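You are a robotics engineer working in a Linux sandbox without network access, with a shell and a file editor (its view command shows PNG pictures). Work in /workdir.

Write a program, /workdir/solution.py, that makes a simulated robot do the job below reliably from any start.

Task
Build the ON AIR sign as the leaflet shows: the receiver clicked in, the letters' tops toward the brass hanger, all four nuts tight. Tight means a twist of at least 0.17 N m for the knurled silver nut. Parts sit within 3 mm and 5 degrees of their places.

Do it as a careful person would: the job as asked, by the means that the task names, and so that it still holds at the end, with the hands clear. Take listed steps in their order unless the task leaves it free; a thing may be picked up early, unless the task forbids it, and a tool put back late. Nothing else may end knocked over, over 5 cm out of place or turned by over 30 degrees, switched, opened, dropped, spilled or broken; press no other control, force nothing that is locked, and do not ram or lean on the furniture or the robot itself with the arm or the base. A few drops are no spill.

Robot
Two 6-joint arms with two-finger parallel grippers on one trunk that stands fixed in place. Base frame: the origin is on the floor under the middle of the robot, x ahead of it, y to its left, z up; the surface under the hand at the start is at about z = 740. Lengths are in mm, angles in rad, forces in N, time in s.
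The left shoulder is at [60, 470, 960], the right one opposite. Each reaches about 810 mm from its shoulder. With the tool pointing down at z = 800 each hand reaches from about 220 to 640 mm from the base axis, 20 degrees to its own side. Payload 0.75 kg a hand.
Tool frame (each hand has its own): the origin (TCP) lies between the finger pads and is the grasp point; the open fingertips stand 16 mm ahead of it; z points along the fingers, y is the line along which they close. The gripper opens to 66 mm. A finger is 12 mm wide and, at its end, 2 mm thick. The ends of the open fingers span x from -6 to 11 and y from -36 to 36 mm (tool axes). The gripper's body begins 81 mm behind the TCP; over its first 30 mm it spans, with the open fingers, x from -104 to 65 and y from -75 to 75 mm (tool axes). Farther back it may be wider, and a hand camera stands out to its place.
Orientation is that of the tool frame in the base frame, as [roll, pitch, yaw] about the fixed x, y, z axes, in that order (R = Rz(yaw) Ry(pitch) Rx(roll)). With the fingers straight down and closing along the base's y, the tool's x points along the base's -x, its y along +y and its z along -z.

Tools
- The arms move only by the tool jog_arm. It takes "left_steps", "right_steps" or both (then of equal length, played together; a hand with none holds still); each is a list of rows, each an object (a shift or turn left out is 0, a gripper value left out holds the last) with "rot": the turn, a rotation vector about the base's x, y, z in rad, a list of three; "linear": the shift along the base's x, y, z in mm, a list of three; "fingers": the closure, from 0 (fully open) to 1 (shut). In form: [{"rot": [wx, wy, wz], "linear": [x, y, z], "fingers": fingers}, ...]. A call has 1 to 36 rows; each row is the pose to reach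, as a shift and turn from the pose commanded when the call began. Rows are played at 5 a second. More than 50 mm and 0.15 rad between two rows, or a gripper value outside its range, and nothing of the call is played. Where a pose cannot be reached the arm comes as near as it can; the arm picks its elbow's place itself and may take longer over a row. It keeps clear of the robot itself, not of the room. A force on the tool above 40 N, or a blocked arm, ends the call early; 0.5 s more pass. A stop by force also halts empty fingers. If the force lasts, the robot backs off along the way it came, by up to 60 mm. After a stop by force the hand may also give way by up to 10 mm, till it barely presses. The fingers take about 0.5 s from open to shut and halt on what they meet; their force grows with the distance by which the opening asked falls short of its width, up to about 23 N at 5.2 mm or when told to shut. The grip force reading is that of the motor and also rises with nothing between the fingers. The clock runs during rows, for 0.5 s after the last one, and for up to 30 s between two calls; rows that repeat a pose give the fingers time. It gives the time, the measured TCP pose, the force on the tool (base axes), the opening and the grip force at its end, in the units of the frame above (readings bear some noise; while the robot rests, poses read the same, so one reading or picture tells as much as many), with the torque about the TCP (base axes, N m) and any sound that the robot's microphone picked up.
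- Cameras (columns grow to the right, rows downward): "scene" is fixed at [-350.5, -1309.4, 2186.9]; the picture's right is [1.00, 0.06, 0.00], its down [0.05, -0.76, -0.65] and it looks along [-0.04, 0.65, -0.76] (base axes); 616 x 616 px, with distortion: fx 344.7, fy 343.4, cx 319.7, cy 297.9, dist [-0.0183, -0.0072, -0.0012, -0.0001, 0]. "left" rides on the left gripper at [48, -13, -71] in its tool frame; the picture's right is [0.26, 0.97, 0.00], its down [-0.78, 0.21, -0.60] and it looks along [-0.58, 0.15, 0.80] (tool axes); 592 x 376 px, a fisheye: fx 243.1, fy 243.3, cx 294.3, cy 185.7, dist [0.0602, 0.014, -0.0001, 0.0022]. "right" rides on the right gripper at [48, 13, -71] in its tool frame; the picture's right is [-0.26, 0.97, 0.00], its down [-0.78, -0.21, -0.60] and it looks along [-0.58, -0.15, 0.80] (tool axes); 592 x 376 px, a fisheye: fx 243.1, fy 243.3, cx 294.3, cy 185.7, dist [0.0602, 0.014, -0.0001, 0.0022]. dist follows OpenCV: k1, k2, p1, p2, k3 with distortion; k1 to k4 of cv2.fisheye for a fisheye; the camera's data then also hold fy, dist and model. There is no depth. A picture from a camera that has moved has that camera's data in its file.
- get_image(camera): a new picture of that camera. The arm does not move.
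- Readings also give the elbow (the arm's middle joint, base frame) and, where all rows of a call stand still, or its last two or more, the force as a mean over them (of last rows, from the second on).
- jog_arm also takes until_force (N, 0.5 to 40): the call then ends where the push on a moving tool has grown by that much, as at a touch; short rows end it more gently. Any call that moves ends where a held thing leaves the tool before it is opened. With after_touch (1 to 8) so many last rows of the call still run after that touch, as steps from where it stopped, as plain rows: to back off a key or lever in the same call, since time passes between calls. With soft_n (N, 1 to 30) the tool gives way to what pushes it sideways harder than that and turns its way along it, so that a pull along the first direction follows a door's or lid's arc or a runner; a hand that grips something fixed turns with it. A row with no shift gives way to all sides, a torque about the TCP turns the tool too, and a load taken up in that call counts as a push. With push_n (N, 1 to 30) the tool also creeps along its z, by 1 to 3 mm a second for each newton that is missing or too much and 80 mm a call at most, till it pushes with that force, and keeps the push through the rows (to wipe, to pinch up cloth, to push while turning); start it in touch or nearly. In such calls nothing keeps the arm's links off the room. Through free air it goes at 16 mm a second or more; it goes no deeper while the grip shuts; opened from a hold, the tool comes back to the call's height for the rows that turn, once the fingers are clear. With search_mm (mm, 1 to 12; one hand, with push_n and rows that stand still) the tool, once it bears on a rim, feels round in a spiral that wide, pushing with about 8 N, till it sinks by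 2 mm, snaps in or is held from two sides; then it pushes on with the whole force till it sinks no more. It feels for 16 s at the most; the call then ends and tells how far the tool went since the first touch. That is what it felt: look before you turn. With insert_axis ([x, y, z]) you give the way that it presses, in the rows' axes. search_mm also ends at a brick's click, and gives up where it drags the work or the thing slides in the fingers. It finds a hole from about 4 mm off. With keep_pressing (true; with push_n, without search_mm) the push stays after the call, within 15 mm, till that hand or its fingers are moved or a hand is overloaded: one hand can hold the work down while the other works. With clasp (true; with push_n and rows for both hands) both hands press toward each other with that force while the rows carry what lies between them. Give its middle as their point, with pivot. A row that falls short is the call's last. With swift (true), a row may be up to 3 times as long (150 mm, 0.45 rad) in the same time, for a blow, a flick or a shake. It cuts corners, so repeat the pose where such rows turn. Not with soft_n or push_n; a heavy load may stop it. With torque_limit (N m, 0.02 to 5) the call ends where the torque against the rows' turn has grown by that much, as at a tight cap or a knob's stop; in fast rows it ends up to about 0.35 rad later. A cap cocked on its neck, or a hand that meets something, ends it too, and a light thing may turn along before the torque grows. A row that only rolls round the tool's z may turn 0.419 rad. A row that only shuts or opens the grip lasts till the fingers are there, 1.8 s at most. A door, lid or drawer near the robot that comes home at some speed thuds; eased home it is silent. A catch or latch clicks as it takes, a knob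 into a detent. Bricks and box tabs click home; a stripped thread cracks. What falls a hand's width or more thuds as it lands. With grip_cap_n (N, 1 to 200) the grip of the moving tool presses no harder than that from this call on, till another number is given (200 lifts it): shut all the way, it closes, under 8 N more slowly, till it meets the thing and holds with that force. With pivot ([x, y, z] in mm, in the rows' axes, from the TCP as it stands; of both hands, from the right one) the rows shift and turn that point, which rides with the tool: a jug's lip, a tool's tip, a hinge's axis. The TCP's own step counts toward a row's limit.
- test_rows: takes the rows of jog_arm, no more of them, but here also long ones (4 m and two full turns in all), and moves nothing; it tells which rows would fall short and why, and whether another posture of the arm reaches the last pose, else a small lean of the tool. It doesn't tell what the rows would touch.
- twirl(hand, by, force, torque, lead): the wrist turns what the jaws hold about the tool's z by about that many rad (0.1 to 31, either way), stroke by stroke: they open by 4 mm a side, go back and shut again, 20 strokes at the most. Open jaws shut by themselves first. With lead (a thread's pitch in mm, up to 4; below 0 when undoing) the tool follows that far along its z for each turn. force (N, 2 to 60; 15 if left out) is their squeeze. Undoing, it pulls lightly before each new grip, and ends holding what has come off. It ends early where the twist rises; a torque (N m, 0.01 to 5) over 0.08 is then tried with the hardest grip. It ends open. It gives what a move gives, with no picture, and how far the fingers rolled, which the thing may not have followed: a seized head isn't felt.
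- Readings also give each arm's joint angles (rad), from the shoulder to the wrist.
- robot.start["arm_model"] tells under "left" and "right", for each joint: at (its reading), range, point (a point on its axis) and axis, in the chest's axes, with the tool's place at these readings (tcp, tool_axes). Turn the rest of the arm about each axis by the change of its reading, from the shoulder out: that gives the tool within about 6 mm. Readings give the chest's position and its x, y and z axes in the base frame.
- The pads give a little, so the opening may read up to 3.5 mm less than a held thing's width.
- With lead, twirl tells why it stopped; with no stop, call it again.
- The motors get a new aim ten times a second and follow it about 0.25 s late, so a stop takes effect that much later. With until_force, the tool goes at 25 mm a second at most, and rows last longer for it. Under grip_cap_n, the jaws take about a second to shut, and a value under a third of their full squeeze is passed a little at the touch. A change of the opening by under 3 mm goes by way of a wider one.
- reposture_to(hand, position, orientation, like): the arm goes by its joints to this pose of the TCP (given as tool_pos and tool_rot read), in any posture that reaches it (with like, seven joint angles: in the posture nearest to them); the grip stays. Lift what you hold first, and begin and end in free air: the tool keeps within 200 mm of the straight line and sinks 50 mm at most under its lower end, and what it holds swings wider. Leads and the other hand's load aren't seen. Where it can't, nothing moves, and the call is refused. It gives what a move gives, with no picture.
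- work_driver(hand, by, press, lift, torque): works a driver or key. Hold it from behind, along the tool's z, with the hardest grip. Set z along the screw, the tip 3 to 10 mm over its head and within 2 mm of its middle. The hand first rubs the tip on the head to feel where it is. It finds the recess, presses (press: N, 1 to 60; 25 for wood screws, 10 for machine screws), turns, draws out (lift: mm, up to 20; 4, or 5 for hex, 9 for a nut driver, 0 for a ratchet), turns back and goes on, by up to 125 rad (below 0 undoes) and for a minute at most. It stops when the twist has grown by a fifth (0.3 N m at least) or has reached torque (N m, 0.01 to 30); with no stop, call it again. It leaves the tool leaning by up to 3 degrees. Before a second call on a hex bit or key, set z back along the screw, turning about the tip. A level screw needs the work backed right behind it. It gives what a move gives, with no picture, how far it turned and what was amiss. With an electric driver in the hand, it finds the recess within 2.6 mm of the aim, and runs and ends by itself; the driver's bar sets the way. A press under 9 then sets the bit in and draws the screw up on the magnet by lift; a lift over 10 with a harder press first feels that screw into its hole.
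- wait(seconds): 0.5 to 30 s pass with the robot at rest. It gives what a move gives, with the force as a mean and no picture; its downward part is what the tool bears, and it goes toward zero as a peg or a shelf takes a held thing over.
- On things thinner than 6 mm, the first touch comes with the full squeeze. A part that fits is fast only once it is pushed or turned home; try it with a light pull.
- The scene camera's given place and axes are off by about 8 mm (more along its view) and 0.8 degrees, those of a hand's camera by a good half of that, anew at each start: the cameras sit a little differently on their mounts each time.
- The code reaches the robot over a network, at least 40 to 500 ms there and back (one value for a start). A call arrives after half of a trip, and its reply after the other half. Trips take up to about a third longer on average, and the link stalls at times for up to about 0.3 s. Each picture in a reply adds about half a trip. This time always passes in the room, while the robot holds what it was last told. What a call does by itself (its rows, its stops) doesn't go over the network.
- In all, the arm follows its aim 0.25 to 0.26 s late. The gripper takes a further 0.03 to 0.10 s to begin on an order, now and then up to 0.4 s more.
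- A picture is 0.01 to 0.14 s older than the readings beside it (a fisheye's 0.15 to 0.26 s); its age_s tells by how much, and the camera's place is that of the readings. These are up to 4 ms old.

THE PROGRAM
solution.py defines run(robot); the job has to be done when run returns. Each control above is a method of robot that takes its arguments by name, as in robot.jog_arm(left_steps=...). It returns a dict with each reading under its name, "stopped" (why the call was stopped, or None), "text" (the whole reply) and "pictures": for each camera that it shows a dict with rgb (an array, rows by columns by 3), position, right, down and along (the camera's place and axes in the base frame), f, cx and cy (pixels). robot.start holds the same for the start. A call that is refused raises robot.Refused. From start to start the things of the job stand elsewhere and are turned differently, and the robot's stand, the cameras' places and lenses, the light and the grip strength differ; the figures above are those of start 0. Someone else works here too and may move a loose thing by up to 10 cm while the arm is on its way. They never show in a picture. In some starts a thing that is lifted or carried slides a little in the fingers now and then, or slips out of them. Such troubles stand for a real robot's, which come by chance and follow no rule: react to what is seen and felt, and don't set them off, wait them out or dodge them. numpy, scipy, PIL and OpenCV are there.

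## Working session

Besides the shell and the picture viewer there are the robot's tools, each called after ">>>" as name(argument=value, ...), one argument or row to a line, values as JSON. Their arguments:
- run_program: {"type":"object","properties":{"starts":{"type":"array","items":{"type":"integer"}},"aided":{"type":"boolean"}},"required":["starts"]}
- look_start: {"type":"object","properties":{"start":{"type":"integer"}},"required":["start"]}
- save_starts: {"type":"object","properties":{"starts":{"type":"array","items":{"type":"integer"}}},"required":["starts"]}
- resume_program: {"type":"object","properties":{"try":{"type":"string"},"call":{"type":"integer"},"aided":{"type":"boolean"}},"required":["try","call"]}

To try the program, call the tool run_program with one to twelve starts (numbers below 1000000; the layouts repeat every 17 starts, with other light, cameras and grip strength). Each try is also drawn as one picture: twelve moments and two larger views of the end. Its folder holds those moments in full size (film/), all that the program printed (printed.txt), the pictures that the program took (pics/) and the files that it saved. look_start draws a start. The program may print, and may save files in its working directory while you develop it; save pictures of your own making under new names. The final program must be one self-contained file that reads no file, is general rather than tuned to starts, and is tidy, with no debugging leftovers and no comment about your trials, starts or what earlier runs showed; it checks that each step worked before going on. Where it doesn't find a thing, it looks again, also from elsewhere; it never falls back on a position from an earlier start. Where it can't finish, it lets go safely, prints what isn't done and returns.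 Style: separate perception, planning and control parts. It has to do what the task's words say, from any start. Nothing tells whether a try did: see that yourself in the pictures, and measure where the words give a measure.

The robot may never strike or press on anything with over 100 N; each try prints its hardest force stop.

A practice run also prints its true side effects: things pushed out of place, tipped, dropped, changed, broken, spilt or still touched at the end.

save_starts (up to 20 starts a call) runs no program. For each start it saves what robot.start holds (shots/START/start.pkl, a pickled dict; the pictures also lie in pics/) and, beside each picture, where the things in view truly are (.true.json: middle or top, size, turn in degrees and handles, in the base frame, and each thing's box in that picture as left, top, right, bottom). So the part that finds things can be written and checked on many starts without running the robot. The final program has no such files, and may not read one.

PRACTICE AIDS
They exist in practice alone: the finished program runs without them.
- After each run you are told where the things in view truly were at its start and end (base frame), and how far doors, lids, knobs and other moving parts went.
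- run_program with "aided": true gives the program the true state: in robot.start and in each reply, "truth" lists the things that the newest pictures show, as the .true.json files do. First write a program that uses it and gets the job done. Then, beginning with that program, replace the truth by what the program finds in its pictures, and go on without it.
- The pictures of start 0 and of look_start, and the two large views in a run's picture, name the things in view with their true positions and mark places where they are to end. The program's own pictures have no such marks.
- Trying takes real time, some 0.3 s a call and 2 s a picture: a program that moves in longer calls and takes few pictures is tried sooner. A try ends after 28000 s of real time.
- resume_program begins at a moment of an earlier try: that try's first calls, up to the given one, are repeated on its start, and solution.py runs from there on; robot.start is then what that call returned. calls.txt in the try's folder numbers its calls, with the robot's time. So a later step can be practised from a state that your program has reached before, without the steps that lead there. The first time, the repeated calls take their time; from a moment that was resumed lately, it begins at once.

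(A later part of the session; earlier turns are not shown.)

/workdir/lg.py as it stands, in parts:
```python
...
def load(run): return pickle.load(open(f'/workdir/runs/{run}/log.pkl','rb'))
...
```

```bash
cd /workdir && cat src/e_find.py; cat toy.py; cat t14.py t23.py dv.py
```

```text
# =====================================================================================
# Perception: finding things on the table
# =====================================================================================

BENCH, GRID = ((160.0, -640.0), (800.0, 640.0)), 2.0


class TopView:
    """A picture redrawn as seen from straight above, for things at one height."""

    def __init__(self, view, camera, z, pitch, area=BENCH):
        xs, ys = (np.arange(area[0][i], area[1][i], pitch) for i in (0, 1))
        self.points = np.stack(np.broadcast_arrays(xs[None], ys[:, None], z), -1)
        pixels = view.lens.project(carry(inverse(camera), self.points))
        sight = camera[:3, 3] - self.points
        far = norm(sight, axis=2)
        self.colour = sample(view.image, pixels)
        self.detail = view.shows(pixels) * sight[..., 2] / far * view.lens.focal[0] / far


def table_colour(view, camera):
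    top = TopView(view, camera, TABLE, 8.0, ((220, -520), (680, 520)))
    colours = top.colour[top.detail > 0.3 * top.detail.max()] + 4
    red, green, blue = colours.T
    wood = colours[(red > 1.03 * green) & (red < 1.4 * green) & (red > 1.22 * blue) & (red < 2.1 * blue) & (red > 70)]
    return np.median(wood, axis=0) if len(wood) > 20 else np.array([200.0, 165.0, 120.0])


def tints(colour, wood):
    """Against the table's colour: lightness, greyness (0 for wood, 1 for grey, below 0 for gold), redness."""
    red, green, blue = np.moveaxis((colour + 4) / wood, -1, 0)
    return (red + green) / 2, np.log(blue / red) / np.log(wood[0] / wood[2]), np.log(red / green) / 0.6


LOOKS_LIKE = {
    "board": lambda light, grey, red: np.clip(2 * grey - 0.4, 0, 1) * np.clip(4.5 - 4 * light, 0, 1),
    "frame": lambda light, grey, red: np.maximum(np.clip(-3 * grey - 0.6, 0, 1) * (red < 0.3), np.clip(8 * light - 9, 0, 1)),
    "plate": lambda light, grey, red: np.clip(2 * red - 0.6, 0, 1) * (light > 0.3),
    "receiver": lambda light, grey, red: np.clip(2 * grey - 0.4, 0, 1) * np.clip(4 * light - 3, 0, 1),
    "rest": lambda light, grey, red: np.clip(10 * red - 0.5, 0, 1) * (red < 0.5),
    "table": lambda light, grey, red: (np.abs(grey) < 0.4) * (np.abs(red) < 0.25) * (light > 0.45) * 1.0,
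}


def mosaic(views, calibration, kind, z, pitch, area=BENCH):
    """How much each spot looks like this kind of thing (NaN where unseen), and the spots' places."""
    total, weight = 0.0, 0.0
    for view in views:
        top = TopView(view, calibration.camera(view), z, pitch, area)
        total = total + top.detail**3 * LOOKS_LIKE[kind](*tints(top.colour, view.wood))
        weight = weight + top.detail**3
    return np.where(weight > 0.005, total / (weight + 1e-12), np.nan).astype(np.float32), top.points


def stencil(kind, yaw, pitch):
    """Weights that are positive on the thing and negative on what should lie bare around it."""
    reach = {"plate": 95, "receiver": 38, "rest": 122}.get(kind, 145)
    ticks = np.arange(-(reach // pitch), reach // pitch + 1) * pitch
    local = np.stack(np.meshgrid(ticks, ticks), -1) @ rot_z(yaw)[:2, :2]

    def within(half, margin=0, centre=(0, 0)):
        return np.all(np.abs(local - centre) < np.add(half, margin), axis=-1)

    if kind == "plate":
        on, around = on_letter(local, 1.5), within((70, 62))
    elif kind == "receiver":
        on, around = within(RECEIVER), within(RECEIVER, 8)
    elif kind == "rest":
        on, around = (np.any([within(half, margin, at) for half, at in REST_BARS], axis=0) for margin in (0, 14))
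    else:
        on, around = within(PANEL) & ~(within(WINDOW) & (kind == "frame")), within(PANEL, 14)
    around = around & ~on
    return (on / on.sum() - around / around.sum()).astype(np.float32)


def spot_flat_things(views, calibration, kind, z, count, area=BENCH, near=None):
    """The likeliest poses of a board, frame, plate, rest or receiver, best first."""
    pitch = {"plate": 2.5, "receiver": 2.5}.get(kind, 4.0)
    likeness, points = mosaic(views, calibration, kind, z, pitch, area)
    likeness = np.nan_to_num(likeness, nan=0.25)
    yaws = np.arange(0, 2 * np.pi if kind == "plate" else np.pi, np.pi / (18 if kind == "receiver" else 36))
    scores = np.array([cv2.filter2D(likeness, -1, stencil(kind, yaw, pitch), borderType=cv2.BORDER_CONSTANT)
                       for yaw in yaws])
    best, poses = scores.max(0), []
    if near is not None:
        best *= np.exp(-(norm(points[..., :2] - near, axis=2) / 330) ** 2)
    for _ in range(count):
        at = np.unravel_index(best.argmax(), best.shape)
        if best[at] < (0.1 if kind == "rest" else 0.15):
            break
        poses.append(level_pose(points[at], z, yaws[scores[:, at[0], at[1]].argmax()]))
        best[norm(points - points[at], axis=2) < (30 if kind == "receiver" else 60)] = 0
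    return poses


def prospect(view, camera, outline, thing):
    """How well a view shows a thing: the share of its outline in sight, and that weighed by nearness."""
    seen = inverse(camera) @ thing
    eye = inverse(seen)[:3, 3]
    share = view.shows(view.lens.project(carry(seen, outline(eye)[:, :3]))).mean()
    return share, share * eye[2] / norm(eye) ** 2


def fit_board_anew(view, camera, guess):
    """The board from a rough guess, which may be a half turn out."""
    fits = []
    for flip in (0, np.pi):
        start = slide_outline(view, camera, board_outline, guess @ pose(axes=rot_z(flip)), 45, np.linspace(-0.12, 0.12, 7))
        fits.append(fit_outline([(view, camera, board_outline)], start, spread(20, 20, 0.08, 0.1), (10, 7, 4, 2, 2)))
    return max(fits, key=lambda fit: fit.agreeing)


def calibrate_on_board(views, calibration):
    """Finds the board in these views and learns the arms' errors from it. Gives the views used, by hand."""
    used = {hand: 0 for hand in HANDS}
    for guess in spot_flat_things(views, calibration, "board", TABLE + HEIGHT["board"], 3):
        ranked = [(prospect(view, calibration.camera(view), board_outline, guess), view) for view in views]
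        ranked = [view for (share, _), view in sorted(ranked, key=lambda entry: -entry[0][1]) if share > 0.45]
        for view in ranked[:3] + ranked:
            camera = calibration.camera(view)
            if view.learnt or norm(camera[:3, 3] - guess[:3, 3]) > 480:
                continue
            if sum(used.values()) == 0:
                fit = fit_board_anew(view, camera, guess)
            else:
                start = slide_outline(view, camera, board_outline, calibration.board(), 20 if used[view.hand] else 45,
                                      np.linspace(-0.08, 0.08, 5))
                doubt = 4 * calibration.board_doubt(view) + spread(3, 1, 0.005, 0.02)
                fit = fit_outline([(view, camera, board_outline)], start, doubt, (8, 5, 3, 2, 2))
            trace("calib", view.hand, fit.shown, fit.share, step_between(calibration.board(), fit.pose))
            if fit.share > 0.68 and fit.agreeing > 70:
                if sum(used.values()) == 0:
                    calibration.set_board(fit.pose, 50, 0.3)
                calibration.learn(view, fit)
                view.learnt = True
                used[view.hand] += 1
        if sum(used.values()):
            break
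    return used


@dataclass(eq=False)
class Thing:
    kind: str
    pose: np.ndarray
    weight: float = 1.0

    @property
    def xy(self):
        return self.pose[:2, 3]


def round_scores(view, camera, kind, z, area):
    """How well each spot shows the top of such a part: contrast all round its rim, and a hole or none."""
    pitch, radius = 1.5, FACE_RADIUS[kind]
    top = TopView(view, camera, z, pitch, area)

    def logged(colour, channel):
        return cv2.GaussianBlur(np.log(colour[..., channel] + 12), (0, 0), 0.7)

    def ring(image, distance):
        turns = np.arange(12) * np.pi / 6
        return np.array([cv2.warpAffine(image, np.array([[1, 0, x], [0, 1, y]]), image.shape[::-1],
                                        borderMode=cv2.BORDER_REPLICATE)
                         for x, y in distance / pitch * np.c_[np.cos(turns), np.sin(turns)]])

    shade = logged(top.colour, 0 if kind == "short" else 2)
    inside = ring(shade, radius - 2.8)
    hole = inside.mean(0) - shade
    if kind == "short":
        foot = logged(TopView(view, camera, z - HEIGHT[kind], pitch, area).colour, 0)
        rim = np.maximum(ring(shade, radius + 3), ring(foot, radius + 3)) - inside
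        middle = 3 * hole + 0.1
    else:
        rim = inside - ring(shade, radius + 3)
        middle = hole if kind == "long" else 0.6 - 4 * np.abs(hole)
    seen = cv2.erode(top.detail.astype(np.float32), np.ones((int(1.6 * radius / pitch),) * 2, np.uint8)) > 0.4
    return np.minimum(np.sort(rim, axis=0)[1:6].mean(0), middle) * seen, top


def spot_round_parts(view, camera, area, kinds=ROUND, floor=TABLE):
    found = []
    for kind in kinds:
        z = floor + HEIGHT[kind]
        score, top = round_scores(view, camera, kind, z, area)
        peaks = (score > 0.11) & (score == cv2.dilate(score, np.ones((11, 11), np.uint8)))
        for at in zip(*np.nonzero(peaks)):
            fit = fit_outline([(view, camera, OUTLINES[kind])], pose(top.points[at]), spread(3, 1.5, 0.01, 0.01), (3, 2))
            if fit.share > 0.6:
                found.append(Thing(kind, pose([*fit.pose[:2, 3], z]), min(score[at], 0.5) * fit.share * top.detail[at] ** 2))
    return found


def spot_receivers(view, calibration, area):
    camera, z, found = calibration.camera(view), TABLE + HEIGHT["receiver"], []
    for guess in spot_flat_things([view], calibration, "receiver", z, 3, area):
        start = slide_outline(view, camera, receiver_outline, guess, 6, np.linspace(-0.2, 0.2, 5))
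        fit = fit_outline([(view, camera, receiver_outline)], start, spread(4, 1.5, 0.01, 0.15), (4, 2, 2))
        if fit.share > 0.7 and fit.shown > 45:
            nearness = view.lens.focal[0] * (camera[2, 3] - z) / norm(camera[:3, 3] - fit.pose[:3, 3]) ** 2
            found.append(Thing("receiver", level_pose(fit.pose[:2, 3], z, yaw_of(fit.pose)), 0.5 * fit.share * nearness**2))
    return found


def around(xy, reach):
    return np.subtract(xy, reach), np.add(xy, reach)


def spot_small_parts(views, calibration):
    """All small parts that these views show standing on the table, the surest first."""
    sightings = []
    for view in views:
        camera = calibration.camera(view)
        low, high = around(camera[:2, 3] + 60 * camera[:2, 2], 270)
        area = np.maximum(low, (TABLE_EDGE - 10, -600)), np.minimum(high, (760, 600))
        sightings += spot_round_parts(view, camera, area) + spot_receivers(view, calibration, area)
    groups = []
    for sighting in sorted(sightings, key=lambda thing: -thing.weight):
        same = [g for g in groups if g[0].kind == sighting.kind and norm(g[0].xy - sighting.xy) < 12]
        if same:
            same[0].append(sighting)
        else:
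            groups.append([sighting])
    parts = []
    for group in sorted(groups, key=lambda g: -sum(thing.weight for thing in g)):
        weights = [thing.weight for thing in group]
        xy = np.average([thing.xy for thing in group], axis=0, weights=weights)
        if all(norm(xy - part.xy) > 17 for part in parts):
            parts.append(Thing(group[0].kind, level_pose(xy, group[0].pose[2, 3], yaw_of(group[0].pose)), sum(weights)))
    return parts


def spot_panel(views, calibration, kind, area=BENCH):
    """The frame or the plate, wherever it lies, or None."""
    outline = OUTLINES[kind]
    for guess in spot_flat_things(views, calibration, kind, TABLE + (19 if kind == "frame" else 26), 3, area):
        guess = raised(guess, -LETTER_AXIS) if kind == "plate" else guess
        ranked = sorted(views, key=lambda view: -prospect(view, calibration.camera(view), outline, guess)[1])
        for view in ranked[:3]:
            fit = refit_panel(view, calibration.camera(view), kind, guess, 15)
            if fit is not None:
                return Thing(kind, fit.pose)
    return None


def refit_panel(view, camera, kind, guess, span):
    start = slide_outline(view, camera, OUTLINES[kind], guess, span, np.linspace(-0.1, 0.1, 5))
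    fit = fit_outline([(view, camera, OUTLINES[kind])], start, spread(6, 8, 0.1, 0.08), (6, 4, 3, 2, 2))
    trace("panel", kind, fit.shown, fit.share, fit.pose[:3, 3], lean_of(fit.pose))
    return fit if fit.share > 0.6 and fit.agreeing > 70 else None


def spot_rest(views, calibration, panel):
    """The rest under or beside a panel, or None."""
    poses = spot_flat_things(views, calibration, "rest", TABLE + REST_HEIGHT, 1, around(panel.xy, 300), panel.xy)
    return poses[0] if poses else None


def looks_bare(view, camera, points):
    """The share of these points at which the view shows the table; 0 unless most of them are in sight."""
    pixels = view.lens.project(carry(inverse(camera), points))
    shown = view.shows(pixels)
    if shown.mean() < 0.7:
        return 0.0
    return float(LOOKS_LIKE["table"](*tints(sample(view.image, pixels), view.wood))[shown].mean())


# kinematic toy world: exercises the job's logic without pictures
from t14 import *
import dv,random,sys
G=vars(dv); LOG=[]
def tr(*a):
    if a[0] in SHOW: print(*a)
SHOW=set(sys.argv[3].split(',')) if len(sys.argv)>3 else {'SETBACK'}
for n in ('trace_jog','trace_aim','trace_seated'): G[n]=lambda *a:None
G['trace']=tr
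class Robot:
    class Refused(Exception): pass
    def __init__(s,p):
        s.K={h:Kinematics(h) for h in HANDS}; s.p=p; s.t=0
        s.cmd={'left':tool_pose([350,33,1010]),'right':tool_pose([395,-294,1050])}; s.gap={h:66. for h in HANDS}; s.turn=0
        pic=dict(position=[0,0,0],right=[1,0,0],down=[0,1,0],along=[0,0,1]); s.start=dict(s.reply(),pictures={h:pic for h in HANDS})
    def reply(s,stopped=None,heard=None):
        r={'stopped':stopped,'t':s.t,'heard':heard,'text':''}
        for h in HANDS:
            K=s.K[h]; q=K.backward(s.cmd[h]); assert q is not None
            reach=norm((carry(K.forward(q),-K.HAND*UP)-K.shoulder)[:2])/500
            T=K.forward(q-np.array([0.0,0.005-0.0256*reach,-0.013,-0.001,0.004,0.005]))
            r.update({h+'_tool_pos':T[:3,3],h+'_tool_rot':Rotation.from_matrix(T[:3,:3]).as_euler('xyz'),h+'_finger_gap':s.gap[h],h+'_moment':[0,0,.1],h+'_wrist_force':[0,0,0],h+'_joint angles':np.insert(q,2,0)})
        return r
    def jog_arm(s,**k):
        h='left' if 'left_steps' in k else 'right'; rows=k[h+'_steps']; C=s.cmd[h]; prev=C
        assert 1<=len(rows)<=36
        for r in rows:
            T=pose(C[:3,3]+r.get('linear',[0,0,0]),rot(r.get('rot',[0,0,0]))@C[:3,:3]); d=step_between(prev,T); prev=T
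            if norm(d[:3])>50 or norm(d[3:])>(.419 if norm(d[3:5])<.02 and norm(d[:3])<.1 else .15): print('REFUSED',d); raise s.Refused('long')
        s.cmd[h]=T; s.t+=len(rows)*.2+.8; stopped=None
        f=rows[-1].get('fingers')
        if f is not None: s.gap[h]=66*(1-f) if f<1 else s.width
        if 'torque_limit' in k:
            s.turn+=1
            if k['torque_limit']==.3 or (k['torque_limit']==.2 and random.random()<.2): stopped='torque'
        if not stopped and random.random()<s.p:
            stopped='left the tool' if B.load[h] and random.random()<.5 else 'force'
            if stopped!='force': 
                s.gap[h]=0; ld=B.load[h]; WORLD.append(Thing(ld.kind,ld.source))
        return s.reply(stopped,'snap' if k.get('push_n',0)>10 and random.random()<.4 else None)
def stock(scene,views,cal):
    if scene.bare is None: vars(scene).update({k:v for k,v in vars(S).items() if k in ('parts','panels','rests','bare')})
    if 'plate' not in scene.panels or norm(scene.panels['plate'].xy-P0)>30: WORLD.extend(HIDDEN); HIDDEN.clear()
    while WORLD: scene.add(WORLD.pop())
G['take_stock']=stock; G['fit_mount']=lambda v,n:(n,1); G['measure_held']=lambda *a:None
def cob(v,cal): cal.set_board(C.board(),1,.01); return {'l':1}
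G['calibrate_on_board']=cob
G['track_board']=lambda v,cal,sc,ld=None: None if random.random()<R.p*3 else cal.board()
G['find_board_again']=lambda *a:True
Arms.look=lambda s,h:View(h,s.q[h],s.gap(h),None,None); Arms.prepare=lambda s,v:v
Handler.refit=lambda s,h,t,sp: random.random()>R.p*3
_d=Scene.doubt
def doubt(s,t): _d(s,t); WORLD.append(t)
Scene.doubt=doubt
_c=Handler.close_on
def close_on(s,g,k): R.width=g.width-1; _c(s,g,k)
Handler.close_on=close_on
_r=Builder.return_to
def ret(s,k,st): R.width=24 if k=='nut' else 0; _r(s,k,st)
Builder.return_to=ret
_dp=Builder.depths
def dp(s,h,seat):
    r=_dp(s,h,seat); return (np.array([1.]),.5) if s.load[h].kind=='nut' else r
Builder.depths=dp
import collections; SB=collections.Counter()
def tr(*a):
    if a[0]=='SETBACK': SB[str(a[1])[:44]]+=1
    elif a[0] in SHOW: print(*a)
G['trace']=tr
for s in eval(sys.argv[1]):
    random.seed(s); C,S,P=scene_of(s); WORLD=[]; P0=S.panels['plate'].xy
    HIDDEN=[Thing(k,level_pose(c,TABLE+HEIGHT[k],y)) for k,c,y in truth(s) if k in ROUND and lies_over(S.panels['plate'].pose,c[:2],-2)]
    for k in ROUND:
        if sum(t.kind==k for t in S.parts+HIDDEN)<4: WORLD.append(Thing(k,level_pose((560,-20),TABLE+HEIGHT[k])))
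    R=Robot(float(sys.argv[2])); B=Builder(R); t0=time.time()
    G['print']=lambda *a:None
    B.build(); B.stand_clear(); print(s,'undone',len(B.undone()),dict(SB),SB.clear() or '','t %.0f'%R.t,'cpu %.0f'%(time.time()-t0),flush=True)
from dv import *
import dv
def scene_of(s):
    T=truth(s); C=Calibration(); S=Scene(); rests={}
    for k,c,y in T:
        if k=='board': C.set_board(level_pose(c,754,y),1,.01)
        elif k in PANELS: S.panels[k]=Thing(k,level_pose(c,759,y))
        else: S.parts.append(Thing(k,level_pose(c,TABLE+HEIGHT[k],y)))
    f=S.panels['frame'].xy; S.rests={'frame':level_pose(f,754,np.pi/2),'plate':level_pose(f-[0,540],754,np.pi/2)}
    g=GRID_POINTS; S.bare=(g[...,0]>200)&(g[...,0]<615)&(g[...,1]>-470)&(g[...,1]<560)
    S.parts=[p for p in S.parts if not lies_over(S.panels['plate'].pose,p.xy,-2)]
    return C,S,Planner(C,S)
if __name__=='__main__':
  for s in range(17):
    C,S,P=scene_of(s); t0=time.time(); g=P.site(); t1=time.time()-t0
    if g is None: print(s,'NO SITE'); continue
    gr=P.board_grasp(g); sw=P.sweep(g); way=P.in_the_way(sw); o=[]
    for p in way:
        t0=time.time(); r=P.transfer(p,P.nearer_hand(p.xy),sw); t2=time.time()-t0
        if r is None: o.append(p.kind+' NONE'); continue
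        o.append('%s %s l%.2f c%.1f->%d,%d'%(p.kind,r[0].hand[0],lean_of(r[0].grip),r[0].cost,*r[1][:2,3])); p.pose=r[1]
    print(s,'%.1fs %.1fs'%(t1,t2),g[:2,3],'turn %d'%np.degrees(step_between(C.board(),g)[5]),'cost %.1f'%P.site_cost(g),gr.hand,'lean %.2f w %d c %.1f'%(lean_of(gr.grip),gr.width,gr.cost),o)
from t14 import *
for s in range(17):
    C,S,P=scene_of(s); t0=time.time(); need=not P.board_in_reach(535); g=P.site(); t1=time.time()-t0
    if g is None: print(s,'NO SITE'); continue
    C.set_board(g,1,.01); o=[]
    for k,p in S.panels.items():
        gr=P.panel_grasp(p); o.append('%s %s l%.2f c%.1f z%.1f'%(k,gr.hand[0],lean_of(gr.grip),gr.cost,gr.grip[2,3]) if gr else k+' NONE')
    t0=time.time(); pl=S.panels['plate']; r=P.panel_aside(pl,hull_mask(corners(pl.pose,PANEL))); t2=time.time()-t0
    print(s,need,'%.1fs %.1fs'%(t1,t2),g[:2,3],P.reaches(g).round(),o,pl.xy,'->',r and (r[1][:3,3],r[0].hand,lean_of(r[0].grip)))
import pickle,json,glob,sys,time
for f in sorted(glob.glob('/workdir/src/[a-z]_*.py')): exec(compile(open(f).read(),f,'exec'))
np.set_printoptions(precision=2,suppress=True,linewidth=220)
def trace(*a): pass
def grid(ims,out='tmp/a.png',cols=2,scale=1,rot=False):
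    ims=[cv2.resize(np.ascontiguousarray(np.clip(i[::-1,::-1] if rot else i,0,255).astype(np.uint8)),None,fx=scale,fy=scale,interpolation=cv2.INTER_CUBIC) for i in ims]
    ims=[np.dstack([i]*3) if i.ndim==2 else i for i in ims]
    h=max(i.shape[0] for i in ims); w=max(i.shape[1] for i in ims)
    M=np.zeros(((len(ims)+cols-1)//cols*h,cols*w,3),np.uint8)
    for k,i in enumerate(ims):
        M[k//cols*h:k//cols*h+i.shape[0],k%cols*w:k%cols*w+i.shape[1]]=i
        cv2.putText(M,str(k),(k%cols*w+3,k//cols*h+14),0,0.5,(255,255,0),1)
    cv2.imwrite(out,M[:,:,::-1])
def mkview(h,r,p): return View(h,np.array(r[h+'_joint angles'])[[0,1,3,4,5,6]],r[h+'_finger_gap'],Lens(p),cv2.GaussianBlur(p['rgb'].astype(np.float32),(0,0),.7))
def nominal(st,h):
    p=st['pictures'][h]; return inverse(pose(st[h+'_tool_pos'],Rotation.from_euler('xyz',st[h+'_tool_rot']).as_matrix()))@pose(p['position'],np.c_[p['right'],p['down'],p['along']])
def loadviews(run):
    st,log=pickle.load(open(f'runs/{run}/log.pkl','rb')); last=st; V=[]
    for i,(n,k,r) in enumerate(log):
        if 'left_tool_pos' in r: last=r
        if n=='get_image' and k['camera']!='scene': v=mkview(k['camera'],last,r['pictures'][k['camera']]); v.i=i; v.truth=r.get('truth'); V.append(v)
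    return st,V
KIND={'studded back board':'board','gold frame':'frame','lettered clear plate':'plate','long silver spacer':'long','short black spacer':'short','white receiver':'receiver','knurled silver nut':'nut'}
def truth(s):
    s%=17; T=[]
    for h in ('scene','left','right'):
        for t in json.load(open(f'shots/{s}/pics/000_{h}.true.json'))['things']:
            if t['name'] in KIND and not any(u['name']==t['name'] and np.hypot(*np.subtract(u['centre'],t['centre'])[:2])<3 for u in T): T.append(t)
    T=[(KIND[t['name']],np.array(t['centre'],float),np.radians(t['yaw'])) for t in T]
    T+={2:[('long',np.array([560.,-166,752]),0)],12:[('short',np.array([429.,348,747]),0)],13:[('short',np.array([548.,-88,747]),0)]}.get(s,[])
    return [(k,c-(rot_z(y)@[0,12,0] if k=='board' else 0),y) for k,c,y in T]
def overlay(v,cam,items,scale=2,gamma=.8):
    im=cv2.resize((255*(v.image/255.)**gamma).astype(np.uint8),None,fx=scale,fy=scale,interpolation=cv2.INTER_CUBIC)
    for outline,T in items:
        seen=inverse(cam)@T; E=outline(inverse(seen)[:3,3]); f=find_edges(v,seen,E,2)
        if f is None: continue
        uv=v.lens.project(carry(seen,f[0])); r=((f[1]-uv)*f[2]).sum(1)
        for u,w,e in zip(uv,f[3],r): cv2.circle(im,tuple(int(round(a)) for a in (u+.5)*scale-.5),1,(0,220,0) if w>0 and abs(e)<.8 else (255,0,255),-1)
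    return im
_VC={}
def snap(run,call):
    """calibration, scene, load at the last snapshot at or before call; and a function giving prepared views by call number"""
    S=pickle.load(open(f'runs/{run}/snaps.pkl','rb')); d=S[max(k for k in S if k<=call)]
    t=lambda x: x and Thing(*x)
    C=Calibration(); vars(C).update(d['cal']); sc=Scene(); vars(sc).update(d['scene'])
    sc.parts=[t(p) for p in d['parts']]; sc.panels={k:t(p) for k,p in d['panels'].items()}
    if run not in _VC: _VC.clear(); _VC[run]={v.i+1:v for v in loadviews(run)[1]}
    def view(i):
        v=_VC[run][i]
        if v.blind is None: v.blind=v.lens.blind(C.mount[v.hand],v.gap); v.wood=table_colour(v,C.camera(v))
        return v
    return C,sc,{k:t(p) for k,p in d['load'].items()},view
def true_board(v):
    for t in v.truth or []:
        if 'board' in t['name']: y=np.radians(t['yaw']); return level_pose(np.array(t['centre'])-rot_z(y)@[0,12,0],754,y)
```

```bash
cd /workdir && cat t25.py t26.py lg.py
```

```text
import sys
from dv import *
run=sys.argv[1]; a,b=int(sys.argv[2]),int(sys.argv[3])
st,log=pickle.load(open(f'runs/{run}/log.pkl','rb'))
S=pickle.load(open(f'runs/{run}/snaps.pkl','rb')); d=S[min(k for k in S if k>=b)] if max(S)>=b else S[max(S)]
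C=Calibration(); vars(C).update(d['cal'])
hand=sys.argv[4]
for i in range(a,b+1):
    n,k,r=log[i-1]
    if n!='jog_arm': print(i,n); continue
    if hand+'_steps' not in k: continue
    q=np.array(r[hand+'_joint angles'])[[0,1,3,4,5,6]]; T=C.tool(hand,q); B=C.board()
    tip=carry(inverse(B)@T,[0,0,12]); az=np.degrees(np.arctan2(*(inverse(B)@T)[[1,0],1]))
    tr=r.get('truth') or []
    nuts=[t for t in tr if 'nut' in t['name'] and t['centre'][2]>790]; bd=[t for t in tr if 'board' in t['name']]
    rows=k[hand+'_steps']
    print(i,len(rows),'f%.2f'%rows[-1].get('fingers',-1),'tip',tip.round(1),'az%4.0f'%az,'lean',np.degrees(T[:2,2]).round(1),'q5 %.2f'%q[5],'gap',r[hand+'_finger_gap'],r[hand+'_finger_force'],'F',r[hand+'_wrist_force'],'Mz',r[hand+'_moment'][2],[(t['centre'],t['yaw']) for t in nuts][-1:],[(t['centre'][:2],t['yaw']) for t in bd],(r['stopped'] or '')[:70])
import sys,re
from dv import *
# per nut: cumulative true turn of the nut relative to the board
for s in sys.argv[1:]:
    run='011_start'+s
    st,log=pickle.load(open(f'runs/{run}/log.pkl','rb'))
    S=pickle.load(open(f'runs/{run}/snaps.pkl','rb'))
    fits=[(int(l.split()[0]),int(l.split()[3]),l.split()[4]) for l in open(f'runs/{run}/trace.txt') if ' FIT nut' in l]
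    for (a,stud,hand),b in zip(fits,[f[0] for f in fits[1:]]+[len(log)]):
        C=Calibration(); vars(C).update(S[a]['cal']); out=[]; prev=None; tot=0
        for i in range(a+1,b+1):
            n,k,r=log[i-1]
            if n!='jog_arm' or hand+'_steps' not in k or 'truth' not in r: continue
            q=np.array(r[hand+'_joint angles'])[[0,1,3,4,5,6]]; T=C.tool(hand,q)
            tr=r['truth']; nuts=[t for t in tr if 'nut' in t['name'] and t['centre'][2]>800]; bd=[t for t in tr if 'board' in t['name']]
            if not nuts or not bd: prev=None; continue
            t=min(nuts,key=lambda t:norm(np.array(t['centre'][:2])-T[:2,3])); y=t['yaw']-bd[0]['yaw']
            sg=-1 if hand=='left' else 1; roll=np.degrees(sg*q[5])
            if 'torque_limit' in k and prev is not None:
                dr=roll-prev[1]; dn=dr+wrapped(-(y-prev[0])-dr,360); tot+=dn
                if dr>30 and (r['stopped'] or abs(dr-dn)>25):
                    out.append('[L%.2f r%d n%d tot%d g%.0f M%.2f z%.0f d%.0f%s]'%(k['torque_limit'],dr,dn,tot,r[hand+'_finger_gap'],r[hand+'_moment'][2],t['centre'][2],norm(T[:2,3]-prev[2]),'S' if r['stopped'] and 'torque' in r['stopped'] else 'L' if r['stopped'] else ''))
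            elif prev is not None and tot: tot+=wrapped(-(y-prev[0]),360)
            prev=(y,roll,T[:2,3])
        if out and stud!=2: print(s,stud,hand,'grip%.0f'%max(l[2][hand+'_finger_force'] for l in log[a:b] if l[0]=='jog_arm' and 'truth' in l[2]),*out[:4])
import pickle,sys,re
def load(run): return pickle.load(open(f'/workdir/runs/{run}/log.pkl','rb'))
if __name__=='__main__':
    st,log=load(sys.argv[1])
    for i in map(int,sys.argv[2:]):
        n,k,r=log[i-1]; k={a:(b if 'steps' not in a else (len(b),b[-1])) for a,b in k.items()}
        print(i,n,k); print('   ',{a:b for a,b in r.items() if not re.match('left_|right_|chest|truth|pictures|text',a)}); print('   ',' | '.join(l for l in r['text'].split('\n') if not re.match('(left|right)_(tool|joint|elbow)|chest',l)))
```

```bash
cd /workdir && awk '$1>=556 && $1<=600' runs/011_start107/trace.txt | cut -c1-170 | grep -v "nudge\| board \| held " | head -30; python t25.py 011_start107 572 596 left | cut -c1-210
```

```text
556 part nut 36 0.72 [-0.22 -0.01  0.23]
557 moved left [385.51 376.6  759.35] by 23.42 miss [ 1.4  -0.27 -0.34] [ 0.08 -0.15 -0.06]
558 part nut 36 0.94 [ 0.53  0.03 -0.04]
560 part nut 36 0.89 [ 0.27  0.02 -0.27]
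561 grip nut 23.80 25.00
562 moved left [385.44 376.87 798.45] by 40.00 miss [-0.14 -0.32 -1.45] [ 0.2   0.26 -0.22]
563 FIT nut 2 left 430.15
564 moved right [ 280. -400.  930.] by 461.61 miss [-2.    0.7  -1.65] [0.2  0.19 0.24]
565 moved left [278.98 100.6  848.3 ] by 608.79 miss [ 0.19  0.56 -0.57] [-0.19  0.21  0.13]
567 moved left [278.42 100.81 832.07] by 15.80 miss [ 0.47 -0.45 -0.12] [ 0.15 -0.   -0.3 ]
580 aim nut 3 h 2.2 [ 0.37  0.09 -0.  ] yaw 0.47
582 depths [3.] aside [ 0.09 -0.85] F [-4.0, 5.3, 3.6]
583 jog left {'torque_limit': 0.15} [279.06  97.92 825.17] [-0.3, -2.5, 2.3] 23.20 
584 depths [1.81] aside [ 0.92 -1.39] F [-0.3, -2.5, 2.3]
587 jog left {'torque_limit': 0.2} [279.   101.53 822.95] [-1.7, 3.8, -0.4] 23.80 
587 stroke 0 False 5.88 [279.   101.53 822.95] 0.12 23.80
590 stroke 1 True 0.76 [271.95  95.96 822.96] -0.03 0.00
590 SETBACK the nut came off its stud t 1067.30
592 moved left [272.44  95.05 850.  ] by 27.18 miss [-1.45  1.36 -1.55] [-0.31 -0.03  0.03]
593 moved left [310.93  28.2  915.  ] by 681.64 miss [ 0.81  2.62 -1.23] [-0.3   0.13 -0.24]
595 moved left [330.27  30.47 915.  ] by 257.59 miss [-0.52  1.6   0.23] [-0.02  0.43 -0.07]
597 moved left [299.08  12.75 915.  ] by 511.49 miss [ 1.67 -0.04  0.2 ] [0.   0.24 0.1 ]
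599 moved left [278.97 119.96 915.  ] by 511.69 miss [ 0.9   0.98 -0.25] [0.   0.33 0.11]
572 get_image
573 5 f-1.00 tip [-65.8 -64.2  64.3] az  34 lean [0.2 0. ] q5 -0.89 gap 23.8 31.9 F [-0.5, 0.6, -0.2] Mz 0.03 [([288.0, 95.0, 819.0], 41.0)] [([342.0, 2.0], -100.0)] 
574 get_image
575 5 f-1.00 tip [-66.  -64.2  66. ] az  34 lean [0.  0.4] q5 -0.89 gap 23.8 32.0 F [1.3, -3.0, -0.1] Mz -0.02 [([288.0, 95.0, 821.0], 41.0)] [([342.0, 2.0], -100.0)] 
576 5 f-1.00 tip [-67.7 -64.9  65.6] az  34 lean [-0.3  0.6] q5 -0.89 gap 23.8 31.9 F [0.9, -3.1, 0.0] Mz 0.02 [([287.0, 96.0, 821.0], 41.0)] [([342.0, 2.0], -100.0)] 
577 get_image
578 5 f-1.00 tip [-64.3 -65.   67.8] az  34 lean [-0.1  0.1] q5 -0.89 gap 23.8 31.9 F [0.9, -1.7, 0.1] Mz 0.01 [([288.0, 94.0, 823.0], 41.0)] [([342.0, 2.0], -100.0)] 
579 5 f-1.00 tip [-67.9 -64.9  66.8] az  34 lean [-0.5  0.8] q5 -0.89 gap 23.8 32.1 F [-3.0, 5.3, 0.6] Mz 0.01 [([287.0, 96.0, 822.0], 41.0)] [([342.0, 2.0], -100.0)] 
580 5 f-1.00 tip [-67.2 -64.9  65.1] az  34 lean [-0.2  0.4] q5 -0.89 gap 23.8 31.3 F [-3.3, 4.5, 0.8] Mz 0.0 [([287.0, 96.0, 820.0], 41.0)] [([342.0, 2.0], -100.0)] 
581 8 f-1.00 tip [-68.6 -64.8  59.6] az  34 lean [-0.6  1.1] q5 -0.89 gap 23.8 32.1 F [-4.0, 5.3, 3.6] Mz 0.04 [([286.0, 97.0, 815.0], 41.0)] [([342.0, 2.0], -100.0)] 
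582 get_image
583 11 f1.00 tip [-66.2 -65.8  58.9] az -84 lean [-0.3  0.6] q5 -2.94 gap 23.2 31.9 F [-0.3, -2.5, 2.3] Mz 0.12 [([286.0, 97.0, 815.0], -73.0)] [([342.0, 2.0], -100.0)] 
584 get_image
585 17 f0.53 tip [-69.3 -64.5  56.9] az-108 lean [-0.6  1.2] q5 2.93 gap 31.4 0.1 F [-1.9, 3.7, 1.7] Mz -0.08 [([286.0, 97.0, 815.0], -73.0)] [([342.0, 2.0], -100.0)] 
586 8 f-1.00 tip [-68.2 -64.2  56.9] az-107 lean [-0.4  1. ] q5 2.94 gap 31.4 0.1 F [1.2, -1.8, -1.0] Mz -0.11 [([286.0, 97.0, 815.0], -73.0)] [([342.0, 2.0], -100.0)] 
587 17 f1.00 tip [-69.2 -63.9  56.9] az -84 lean [-0.5  1.3] q5 -2.93 gap 23.8 32.6 F [-1.7, 3.8, -0.4] Mz 0.12 [([287.0, 99.0, 814.0], -47.0)] [([342.0, 4.0], -100.0)] 
588 17 f0.53 tip [-67.3 -72.7  56.8] az-110 lean [-0.3  0.7] q5 2.92 gap 30.7 0.1 F [-0.5, -3.3, -3.8] Mz -0.51 [([283.0, 102.0, 814.0], -4.0)] [([390.0, 74.0], -55.0)] 
589 8 f-1.00 tip [-67.7 -71.9  56.8] az-109 lean [-0.3  0.8] q5 2.92 gap 30.5 0.1 F [-0.4, -4.6, -2.8] Mz -0.55 [([283.0, 103.0, 814.0], -5.0)] [([390.0, 75.0], -55.0)] 
590 17 f1.00 tip [-68.  -72.7  57.3] az-151 lean [-0.6  0.8] q5 2.19 gap 0.0 21.8 F [-0.4, 0.4, -0.6] Mz -0.03 [([285.0, 113.0, 814.0], 4.0)] [([390.0, 80.0], -58.0)] stopped in row 6 (left hand): the held thin
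591 3 f0.88 tip [-67.7 -72.6  56.8] az-151 lean [-0.5  0.7] q5 2.19 gap 8.0 0.1 F [1.8, -2.8, -0.3] Mz 0.02 [([285.0, 113.0, 814.0], 3.0)] [([390.0, 80.0], -58.0)] 
592 9 f-1.00 tip [-69.6 -73.8  82. ] az-151 lean [-0.8  1. ] q5 2.19 gap 8.0 0.1 F [0.2, 0.4, -1.3] Mz 0.1 [([285.0, 113.0, 814.0], 3.0)] [([390.0, 80.0], -58.0)] 
593 25 f0.00 tip [  7.9 -74.6 147.9] az  87 lean [0.1 0.3] q5 0.07 gap 65.8 0.0 F [3.2, -5.2, -0.3] Mz 0.01 [([285.0, 113.0, 814.0], 3.0)] [([390.0, 80.0], -58.0)] 
594 get_image
595 14 f0.00 tip [ 16.5 -58.3 148.7] az  41 lean [0.1 0.4] q5 -0.77 gap 65.8 0.0 F [0.0, -0.6, -0.9] Mz -0.01 [([285.0, 113.0, 814.0], 3.0)] [([390.0, 80.0], -58.0)] 
596 get_image
```

```bash
cd /workdir && grep " FIT nut" runs/011_start110/trace.txt runs/011_start107/trace.txt | head; a=$(grep " FIT nut" runs/011_start110/trace.txt | head -1 | cut -d' ' -f1); h=$(grep " FIT nut" runs/011_start110/trace.txt | head -1 | cut -d' ' -f5); python t25.py 011_start110 $((a+8)) $((a+38)) $h | cut -c1-200 | grep -v get_image
```

```text
runs/011_start110/trace.txt:652 FIT nut 0 right 433.46
runs/011_start110/trace.txt:704 FIT nut 3 left 477.69
runs/011_start110/trace.txt:757 FIT nut 1 right 529.64
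runs/011_start110/trace.txt:805 FIT nut 2 left 563.73
runs/011_start107/trace.txt:563 FIT nut 2 left 430.15
runs/011_start107/trace.txt:627 FIT nut 2 left 439.93
runs/011_start107/trace.txt:662 FIT nut 2 left 439.94
runs/011_start107/trace.txt:695 FIT nut 2 left 440.01
runs/011_start107/trace.txt:730 FIT nut 2 left 440.39
runs/011_start107/trace.txt:763 FIT nut 2 left 440.53
661 5 f-1.00 tip [82.3 55.9 66.9] az 106 lean [0.6 0.7] q5 -2.29 gap 24.2 26.1 F [1.4, 3.8, -1.5] Mz -0.05 [([255.0, -80.0, 821.0], -104.0)] [([338.0, -33.0], -179.0)] 
662 5 f-1.00 tip [83.8 58.6 64.7] az 106 lean [0.4 0.3] q5 -2.29 gap 24.2 25.7 F [-0.3, -0.9, -0.4] Mz -0.05 [([254.0, -82.0, 819.0], -104.0)] [([338.0, -33.0], -179.0)] 
663 5 f-1.00 tip [82.8 56.5 66. ] az 106 lean [0.6 0.7] q5 -2.29 gap 24.2 25.6 F [-1.7, 0.7, -1.5] Mz -0.05 [([255.0, -80.0, 820.0], -104.0)] [([338.0, -33.0], -179.0)] 
665 5 f-1.00 tip [84.9 60.7 63.7] az 106 lean [ 0.2 -0.1] q5 -2.29 gap 24.2 25.8 F [-1.4, -3.9, -2.4] Mz 0.0 [([253.0, -84.0, 818.0], -104.0)] [([338.0, -33.0], -179.0)] 
666 5 f-1.00 tip [80.3 55.8 67. ] az 106 lean [0.7 0.9] q5 -2.29 gap 24.2 25.8 F [2.9, 5.8, -1.3] Mz 0.02 [([257.0, -79.0, 821.0], -104.0)] [([338.0, -33.0], -179.0)] 
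667 5 f-1.00 tip [82.5 59.9 64.4] az 106 lean [0.4 0.4] q5 -2.29 gap 24.2 26.4 F [-0.8, -2.2, -2.4] Mz -0.04 [([255.0, -84.0, 818.0], -104.0)] [([338.0, -33.0], -179.0)] 
669 5 f-1.00 tip [81.9 58.9 65.1] az 106 lean [0.5 0.6] q5 -2.29 gap 24.2 25.4 F [-1.0, -1.5, -1.5] Mz 0.02 [([255.0, -82.0, 819.0], -104.0)] [([338.0, -33.0], -179.0)] 
670 5 f-1.00 tip [81.9 58.5 65.6] az 106 lean [0.5 0.6] q5 -2.29 gap 24.2 25.7 F [-1.6, -2.2, -1.4] Mz -0.04 [([255.0, -82.0, 819.0], -104.0)] [([338.0, -33.0], -179.0)] 
671 5 f-1.00 tip [81.9 58.5 65.6] az 106 lean [0.5 0.6] q5 -2.29 gap 24.2 26.1 F [-0.8, -2.8, -1.5] Mz -0.06 [([255.0, -82.0, 819.0], -104.0)] [([338.0, -33.0], -179.0)] 
672 8 f-1.00 tip [82.6 59.2 60.7] az 106 lean [0.1 0.1] q5 -2.29 gap 24.2 25.7 F [0.5, 0.3, 8.1] Mz 0.02 [([255.0, -83.0, 815.0], -104.0)] [([337.0, -33.0], -179.0)] 
674 23 f1.00 tip [83.1 58.9 60.2] az 166 lean [0.2 0. ] q5 2.94 gap 24.2 25.5 F [0.3, -0.9, 1.5] Mz 0.08 [([255.0, -83.0, 814.0], -44.0)] [([337.0, -33.0], -179.0)] 
676 17 f0.53 tip [83.7 59.4 59.1] az 143 lean [ 0.1 -0.1] q5 -2.94 gap 31.0 0.0 F [-1.6, -4.5, 1.1] Mz -0.06 [([255.0, -83.0, 814.0], -44.0)] [([337.0, -33.0], -179.0)] 
677 17 f1.00 tip [83.6 59.2 57.8] az 167 lean [0.1 0. ] q5 2.92 gap 23.8 26.0 F [0.7, 0.6, 1.6] Mz 0.1 [([254.0, -83.0, 813.0], -21.0)] [([337.0, -34.0], -179.0)] 
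678 17 f0.53 tip [84.3 59.8 57.8] az 142 lean [-0.1 -0.1] q5 -2.93 gap 30.8 0.0 F [-0.4, -2.0, -0.3] Mz -0.08 [([254.0, -83.0, 813.0], -21.0)] [([337.0, -34.0], -178.0)] 
679 17 f1.00 tip [84.9 60.6 56.9] az 167 lean [-0.  -0.5] q5 2.93 gap 23.3 26.1 F [-1.6, -3.3, 0.6] Mz 0.14 [([253.0, -83.0, 812.0], 3.0)] [([336.0, -34.0], -179.0)] 
680 17 f0.53 tip [84.6 60.  56.9] az 142 lean [ 0.  -0.3] q5 -2.92 gap 31.5 0.1 F [-0.4, 0.4, -0.1] Mz -0.12 [([253.0, -83.0, 812.0], 3.0)] [([336.0, -34.0], -179.0)] 
681 17 f1.00 tip [85.4 60.1 56. ] az 167 lean [-0.2 -0.3] q5 2.92 gap 23.5 26.3 F [-1.9, -4.7, 0.1] Mz 0.12 [([253.0, -83.0, 811.0], 29.0)] [([336.0, -34.0], -179.0)] 
682 17 f0.53 tip [84.4 60.7 56.5] az 142 lean [-0.1 -0.4] q5 -2.92 gap 31.5 0.0 F [-2.1, -5.5, -0.8] Mz -0.09 [([253.0, -83.0, 811.0], 28.0)] [([336.0, -34.0], -179.0)] 
683 8 f-1.00 tip [83.5 59.  59.5] az 143 lean [0.2 0.1] q5 -2.94 gap 31.5 0.0 F [0.6, 4.9, -1.6] Mz 0.0 [([253.0, -83.0, 811.0], 28.0)] [([336.0, -34.0], -179.0)] 
684 17 f1.00 tip [84.5 59.  59.5] az 166 lean [0.1 0. ] q5 2.94 gap 24.0 26.1 F [1.6, 2.3, 0.2] Mz 0.08 [([253.0, -83.0, 811.0], 52.0)] [([336.0, -34.0], -179.0)] 
685 17 f0.53 tip [83.2 59.2 59.5] az 143 lean [0.2 0.1] q5 -2.93 gap 31.0 0.1 F [-1.3, -0.3, -0.8] Mz -0.08 [([253.0, -83.0, 810.0], 52.0)] [([336.0, -34.0], -179.0)] 
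686 17 f1.00 tip [83.9 59.7 59. ] az 167 lean [0.1 0. ] q5 2.93 gap 24.2 25.9 F [-1.2, -4.4, -0.4] Mz 0.13 [([254.0, -84.0, 810.0], 76.0)] [([336.0, -35.0], -178.0)] 
687 17 f0.53 tip [83.7 59.4 59.5] az 142 lean [0.1 0. ] q5 -2.93 gap 31.0 0.1 F [0.4, 1.4, -2.2] Mz -0.1 [([254.0, -84.0, 809.0], 76.0)] [([336.0, -35.0], -178.0)] 
688 17 f1.00 tip [91.7 59.1 59.1] az -79 lean [-0.3 -0.7] q5 0.94 gap 20.9 25.8 F [-1.7, -3.5, 2.7] Mz -0.12 [([254.0, -81.0, 809.0], -126.0)] [([337.0, -33.0], -179.0)] stopped in row 13 (right hand)
689 3 f0.53 tip [92.1 60.1 59.1] az -78 lean [-0.4 -0.9] q5 0.94 gap 30.8 0.0 F [-1.6, -4.1, 0.1] Mz 0.01 [([254.0, -81.0, 809.0], -126.0)] [([337.0, -33.0], -179.0)] 
690 18 f1.00 tip [100.   56.8  59.1] az -99 lean [-0.5 -0.9] q5 1.32 gap 0.0 20.0 F [-2.5, -3.3, -1.0] Mz -0.11 [([255.0, -81.0, 809.0], -126.0)] [([338.0, -33.0], -179.0)] stopped in row 9 (right han
```

```bash
cd /workdir && cat > t37.py <<'E'
import pickle,re,collections,glob
C=collections.Counter(); T=collections.Counter()
for f in sorted(glob.glob('runs/011_start*/log.pkl')):
    try: st,log=pickle.load(open(f,'rb'))
    except Exception as e: print(f,e); continue
    for n,k,r in log:
        if n!='jog_arm': continue
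        o=tuple(sorted(a for a in k if 'steps' not in a))
        if 'refused' in r: C[(o,'REF',r['refused'][:80])]+=1; continue
        s=re.sub(r'-?[\d.]+','#',r['stopped'] or '').replace('left hand','H').replace('right hand','H')
        C[(o,s[:150])]+=1
        for l in r['text'].split('\n'):
            if not re.match('(left|right)[_ ]|chest|t: ',l): T[re.sub(r'-?[\d.]+','#',l).replace('left','H').replace('right','H')[:200]]+=1
for k,v in C.most_common(): print(v,k)
print()
for k,v in T.most_common(25): print(v,k)
E
python t37.py; df -h /workdir | tail -1
```

```text
7763 ((), '')
162 (('torque_limit',), '')
136 ((), 'stopped in row # (H): the force on the tool passed its limit at # N (the readings are from after the stop); the commanded pose is now the measured one')
24 (('torque_limit',), 'stopped in row # (H): the torque grew by the amount asked; the commanded pose is now the measured one')
20 (('insert_axis', 'push_n', 'search_mm'), 'stopped in row # (H): it sank and bears again, or is held from two sides; the commanded pose is now the measured one')
14 (('torque_limit',), 'stopped in row # (H): the held thing left the tool; the commanded pose is now the measured one')
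11 (('insert_axis', 'push_n', 'search_mm'), '')
8 (('push_n',), '')

2866 stops so far: #, the hardest at # N
136 stopped in row # (H hand): the force on the tool passed its limit at # N (the readings are from after the stop); the commanded pose is now the measured one
31 the H tool went since the first touch: [#, #, #]
24 stopped in row # (H hand): the torque grew by the amount asked; the commanded pose is now the measured one
20 stopped in row # (H hand): it sank and bears again, or is held from two sides; the commanded pose is now the measured one
14 stopped in row # (H hand): the held thing H the tool; the commanded pose is now the measured one
10 heard: snap
1 heard: pop
/dev/vda        252G  8.7G   73G  11% /
```

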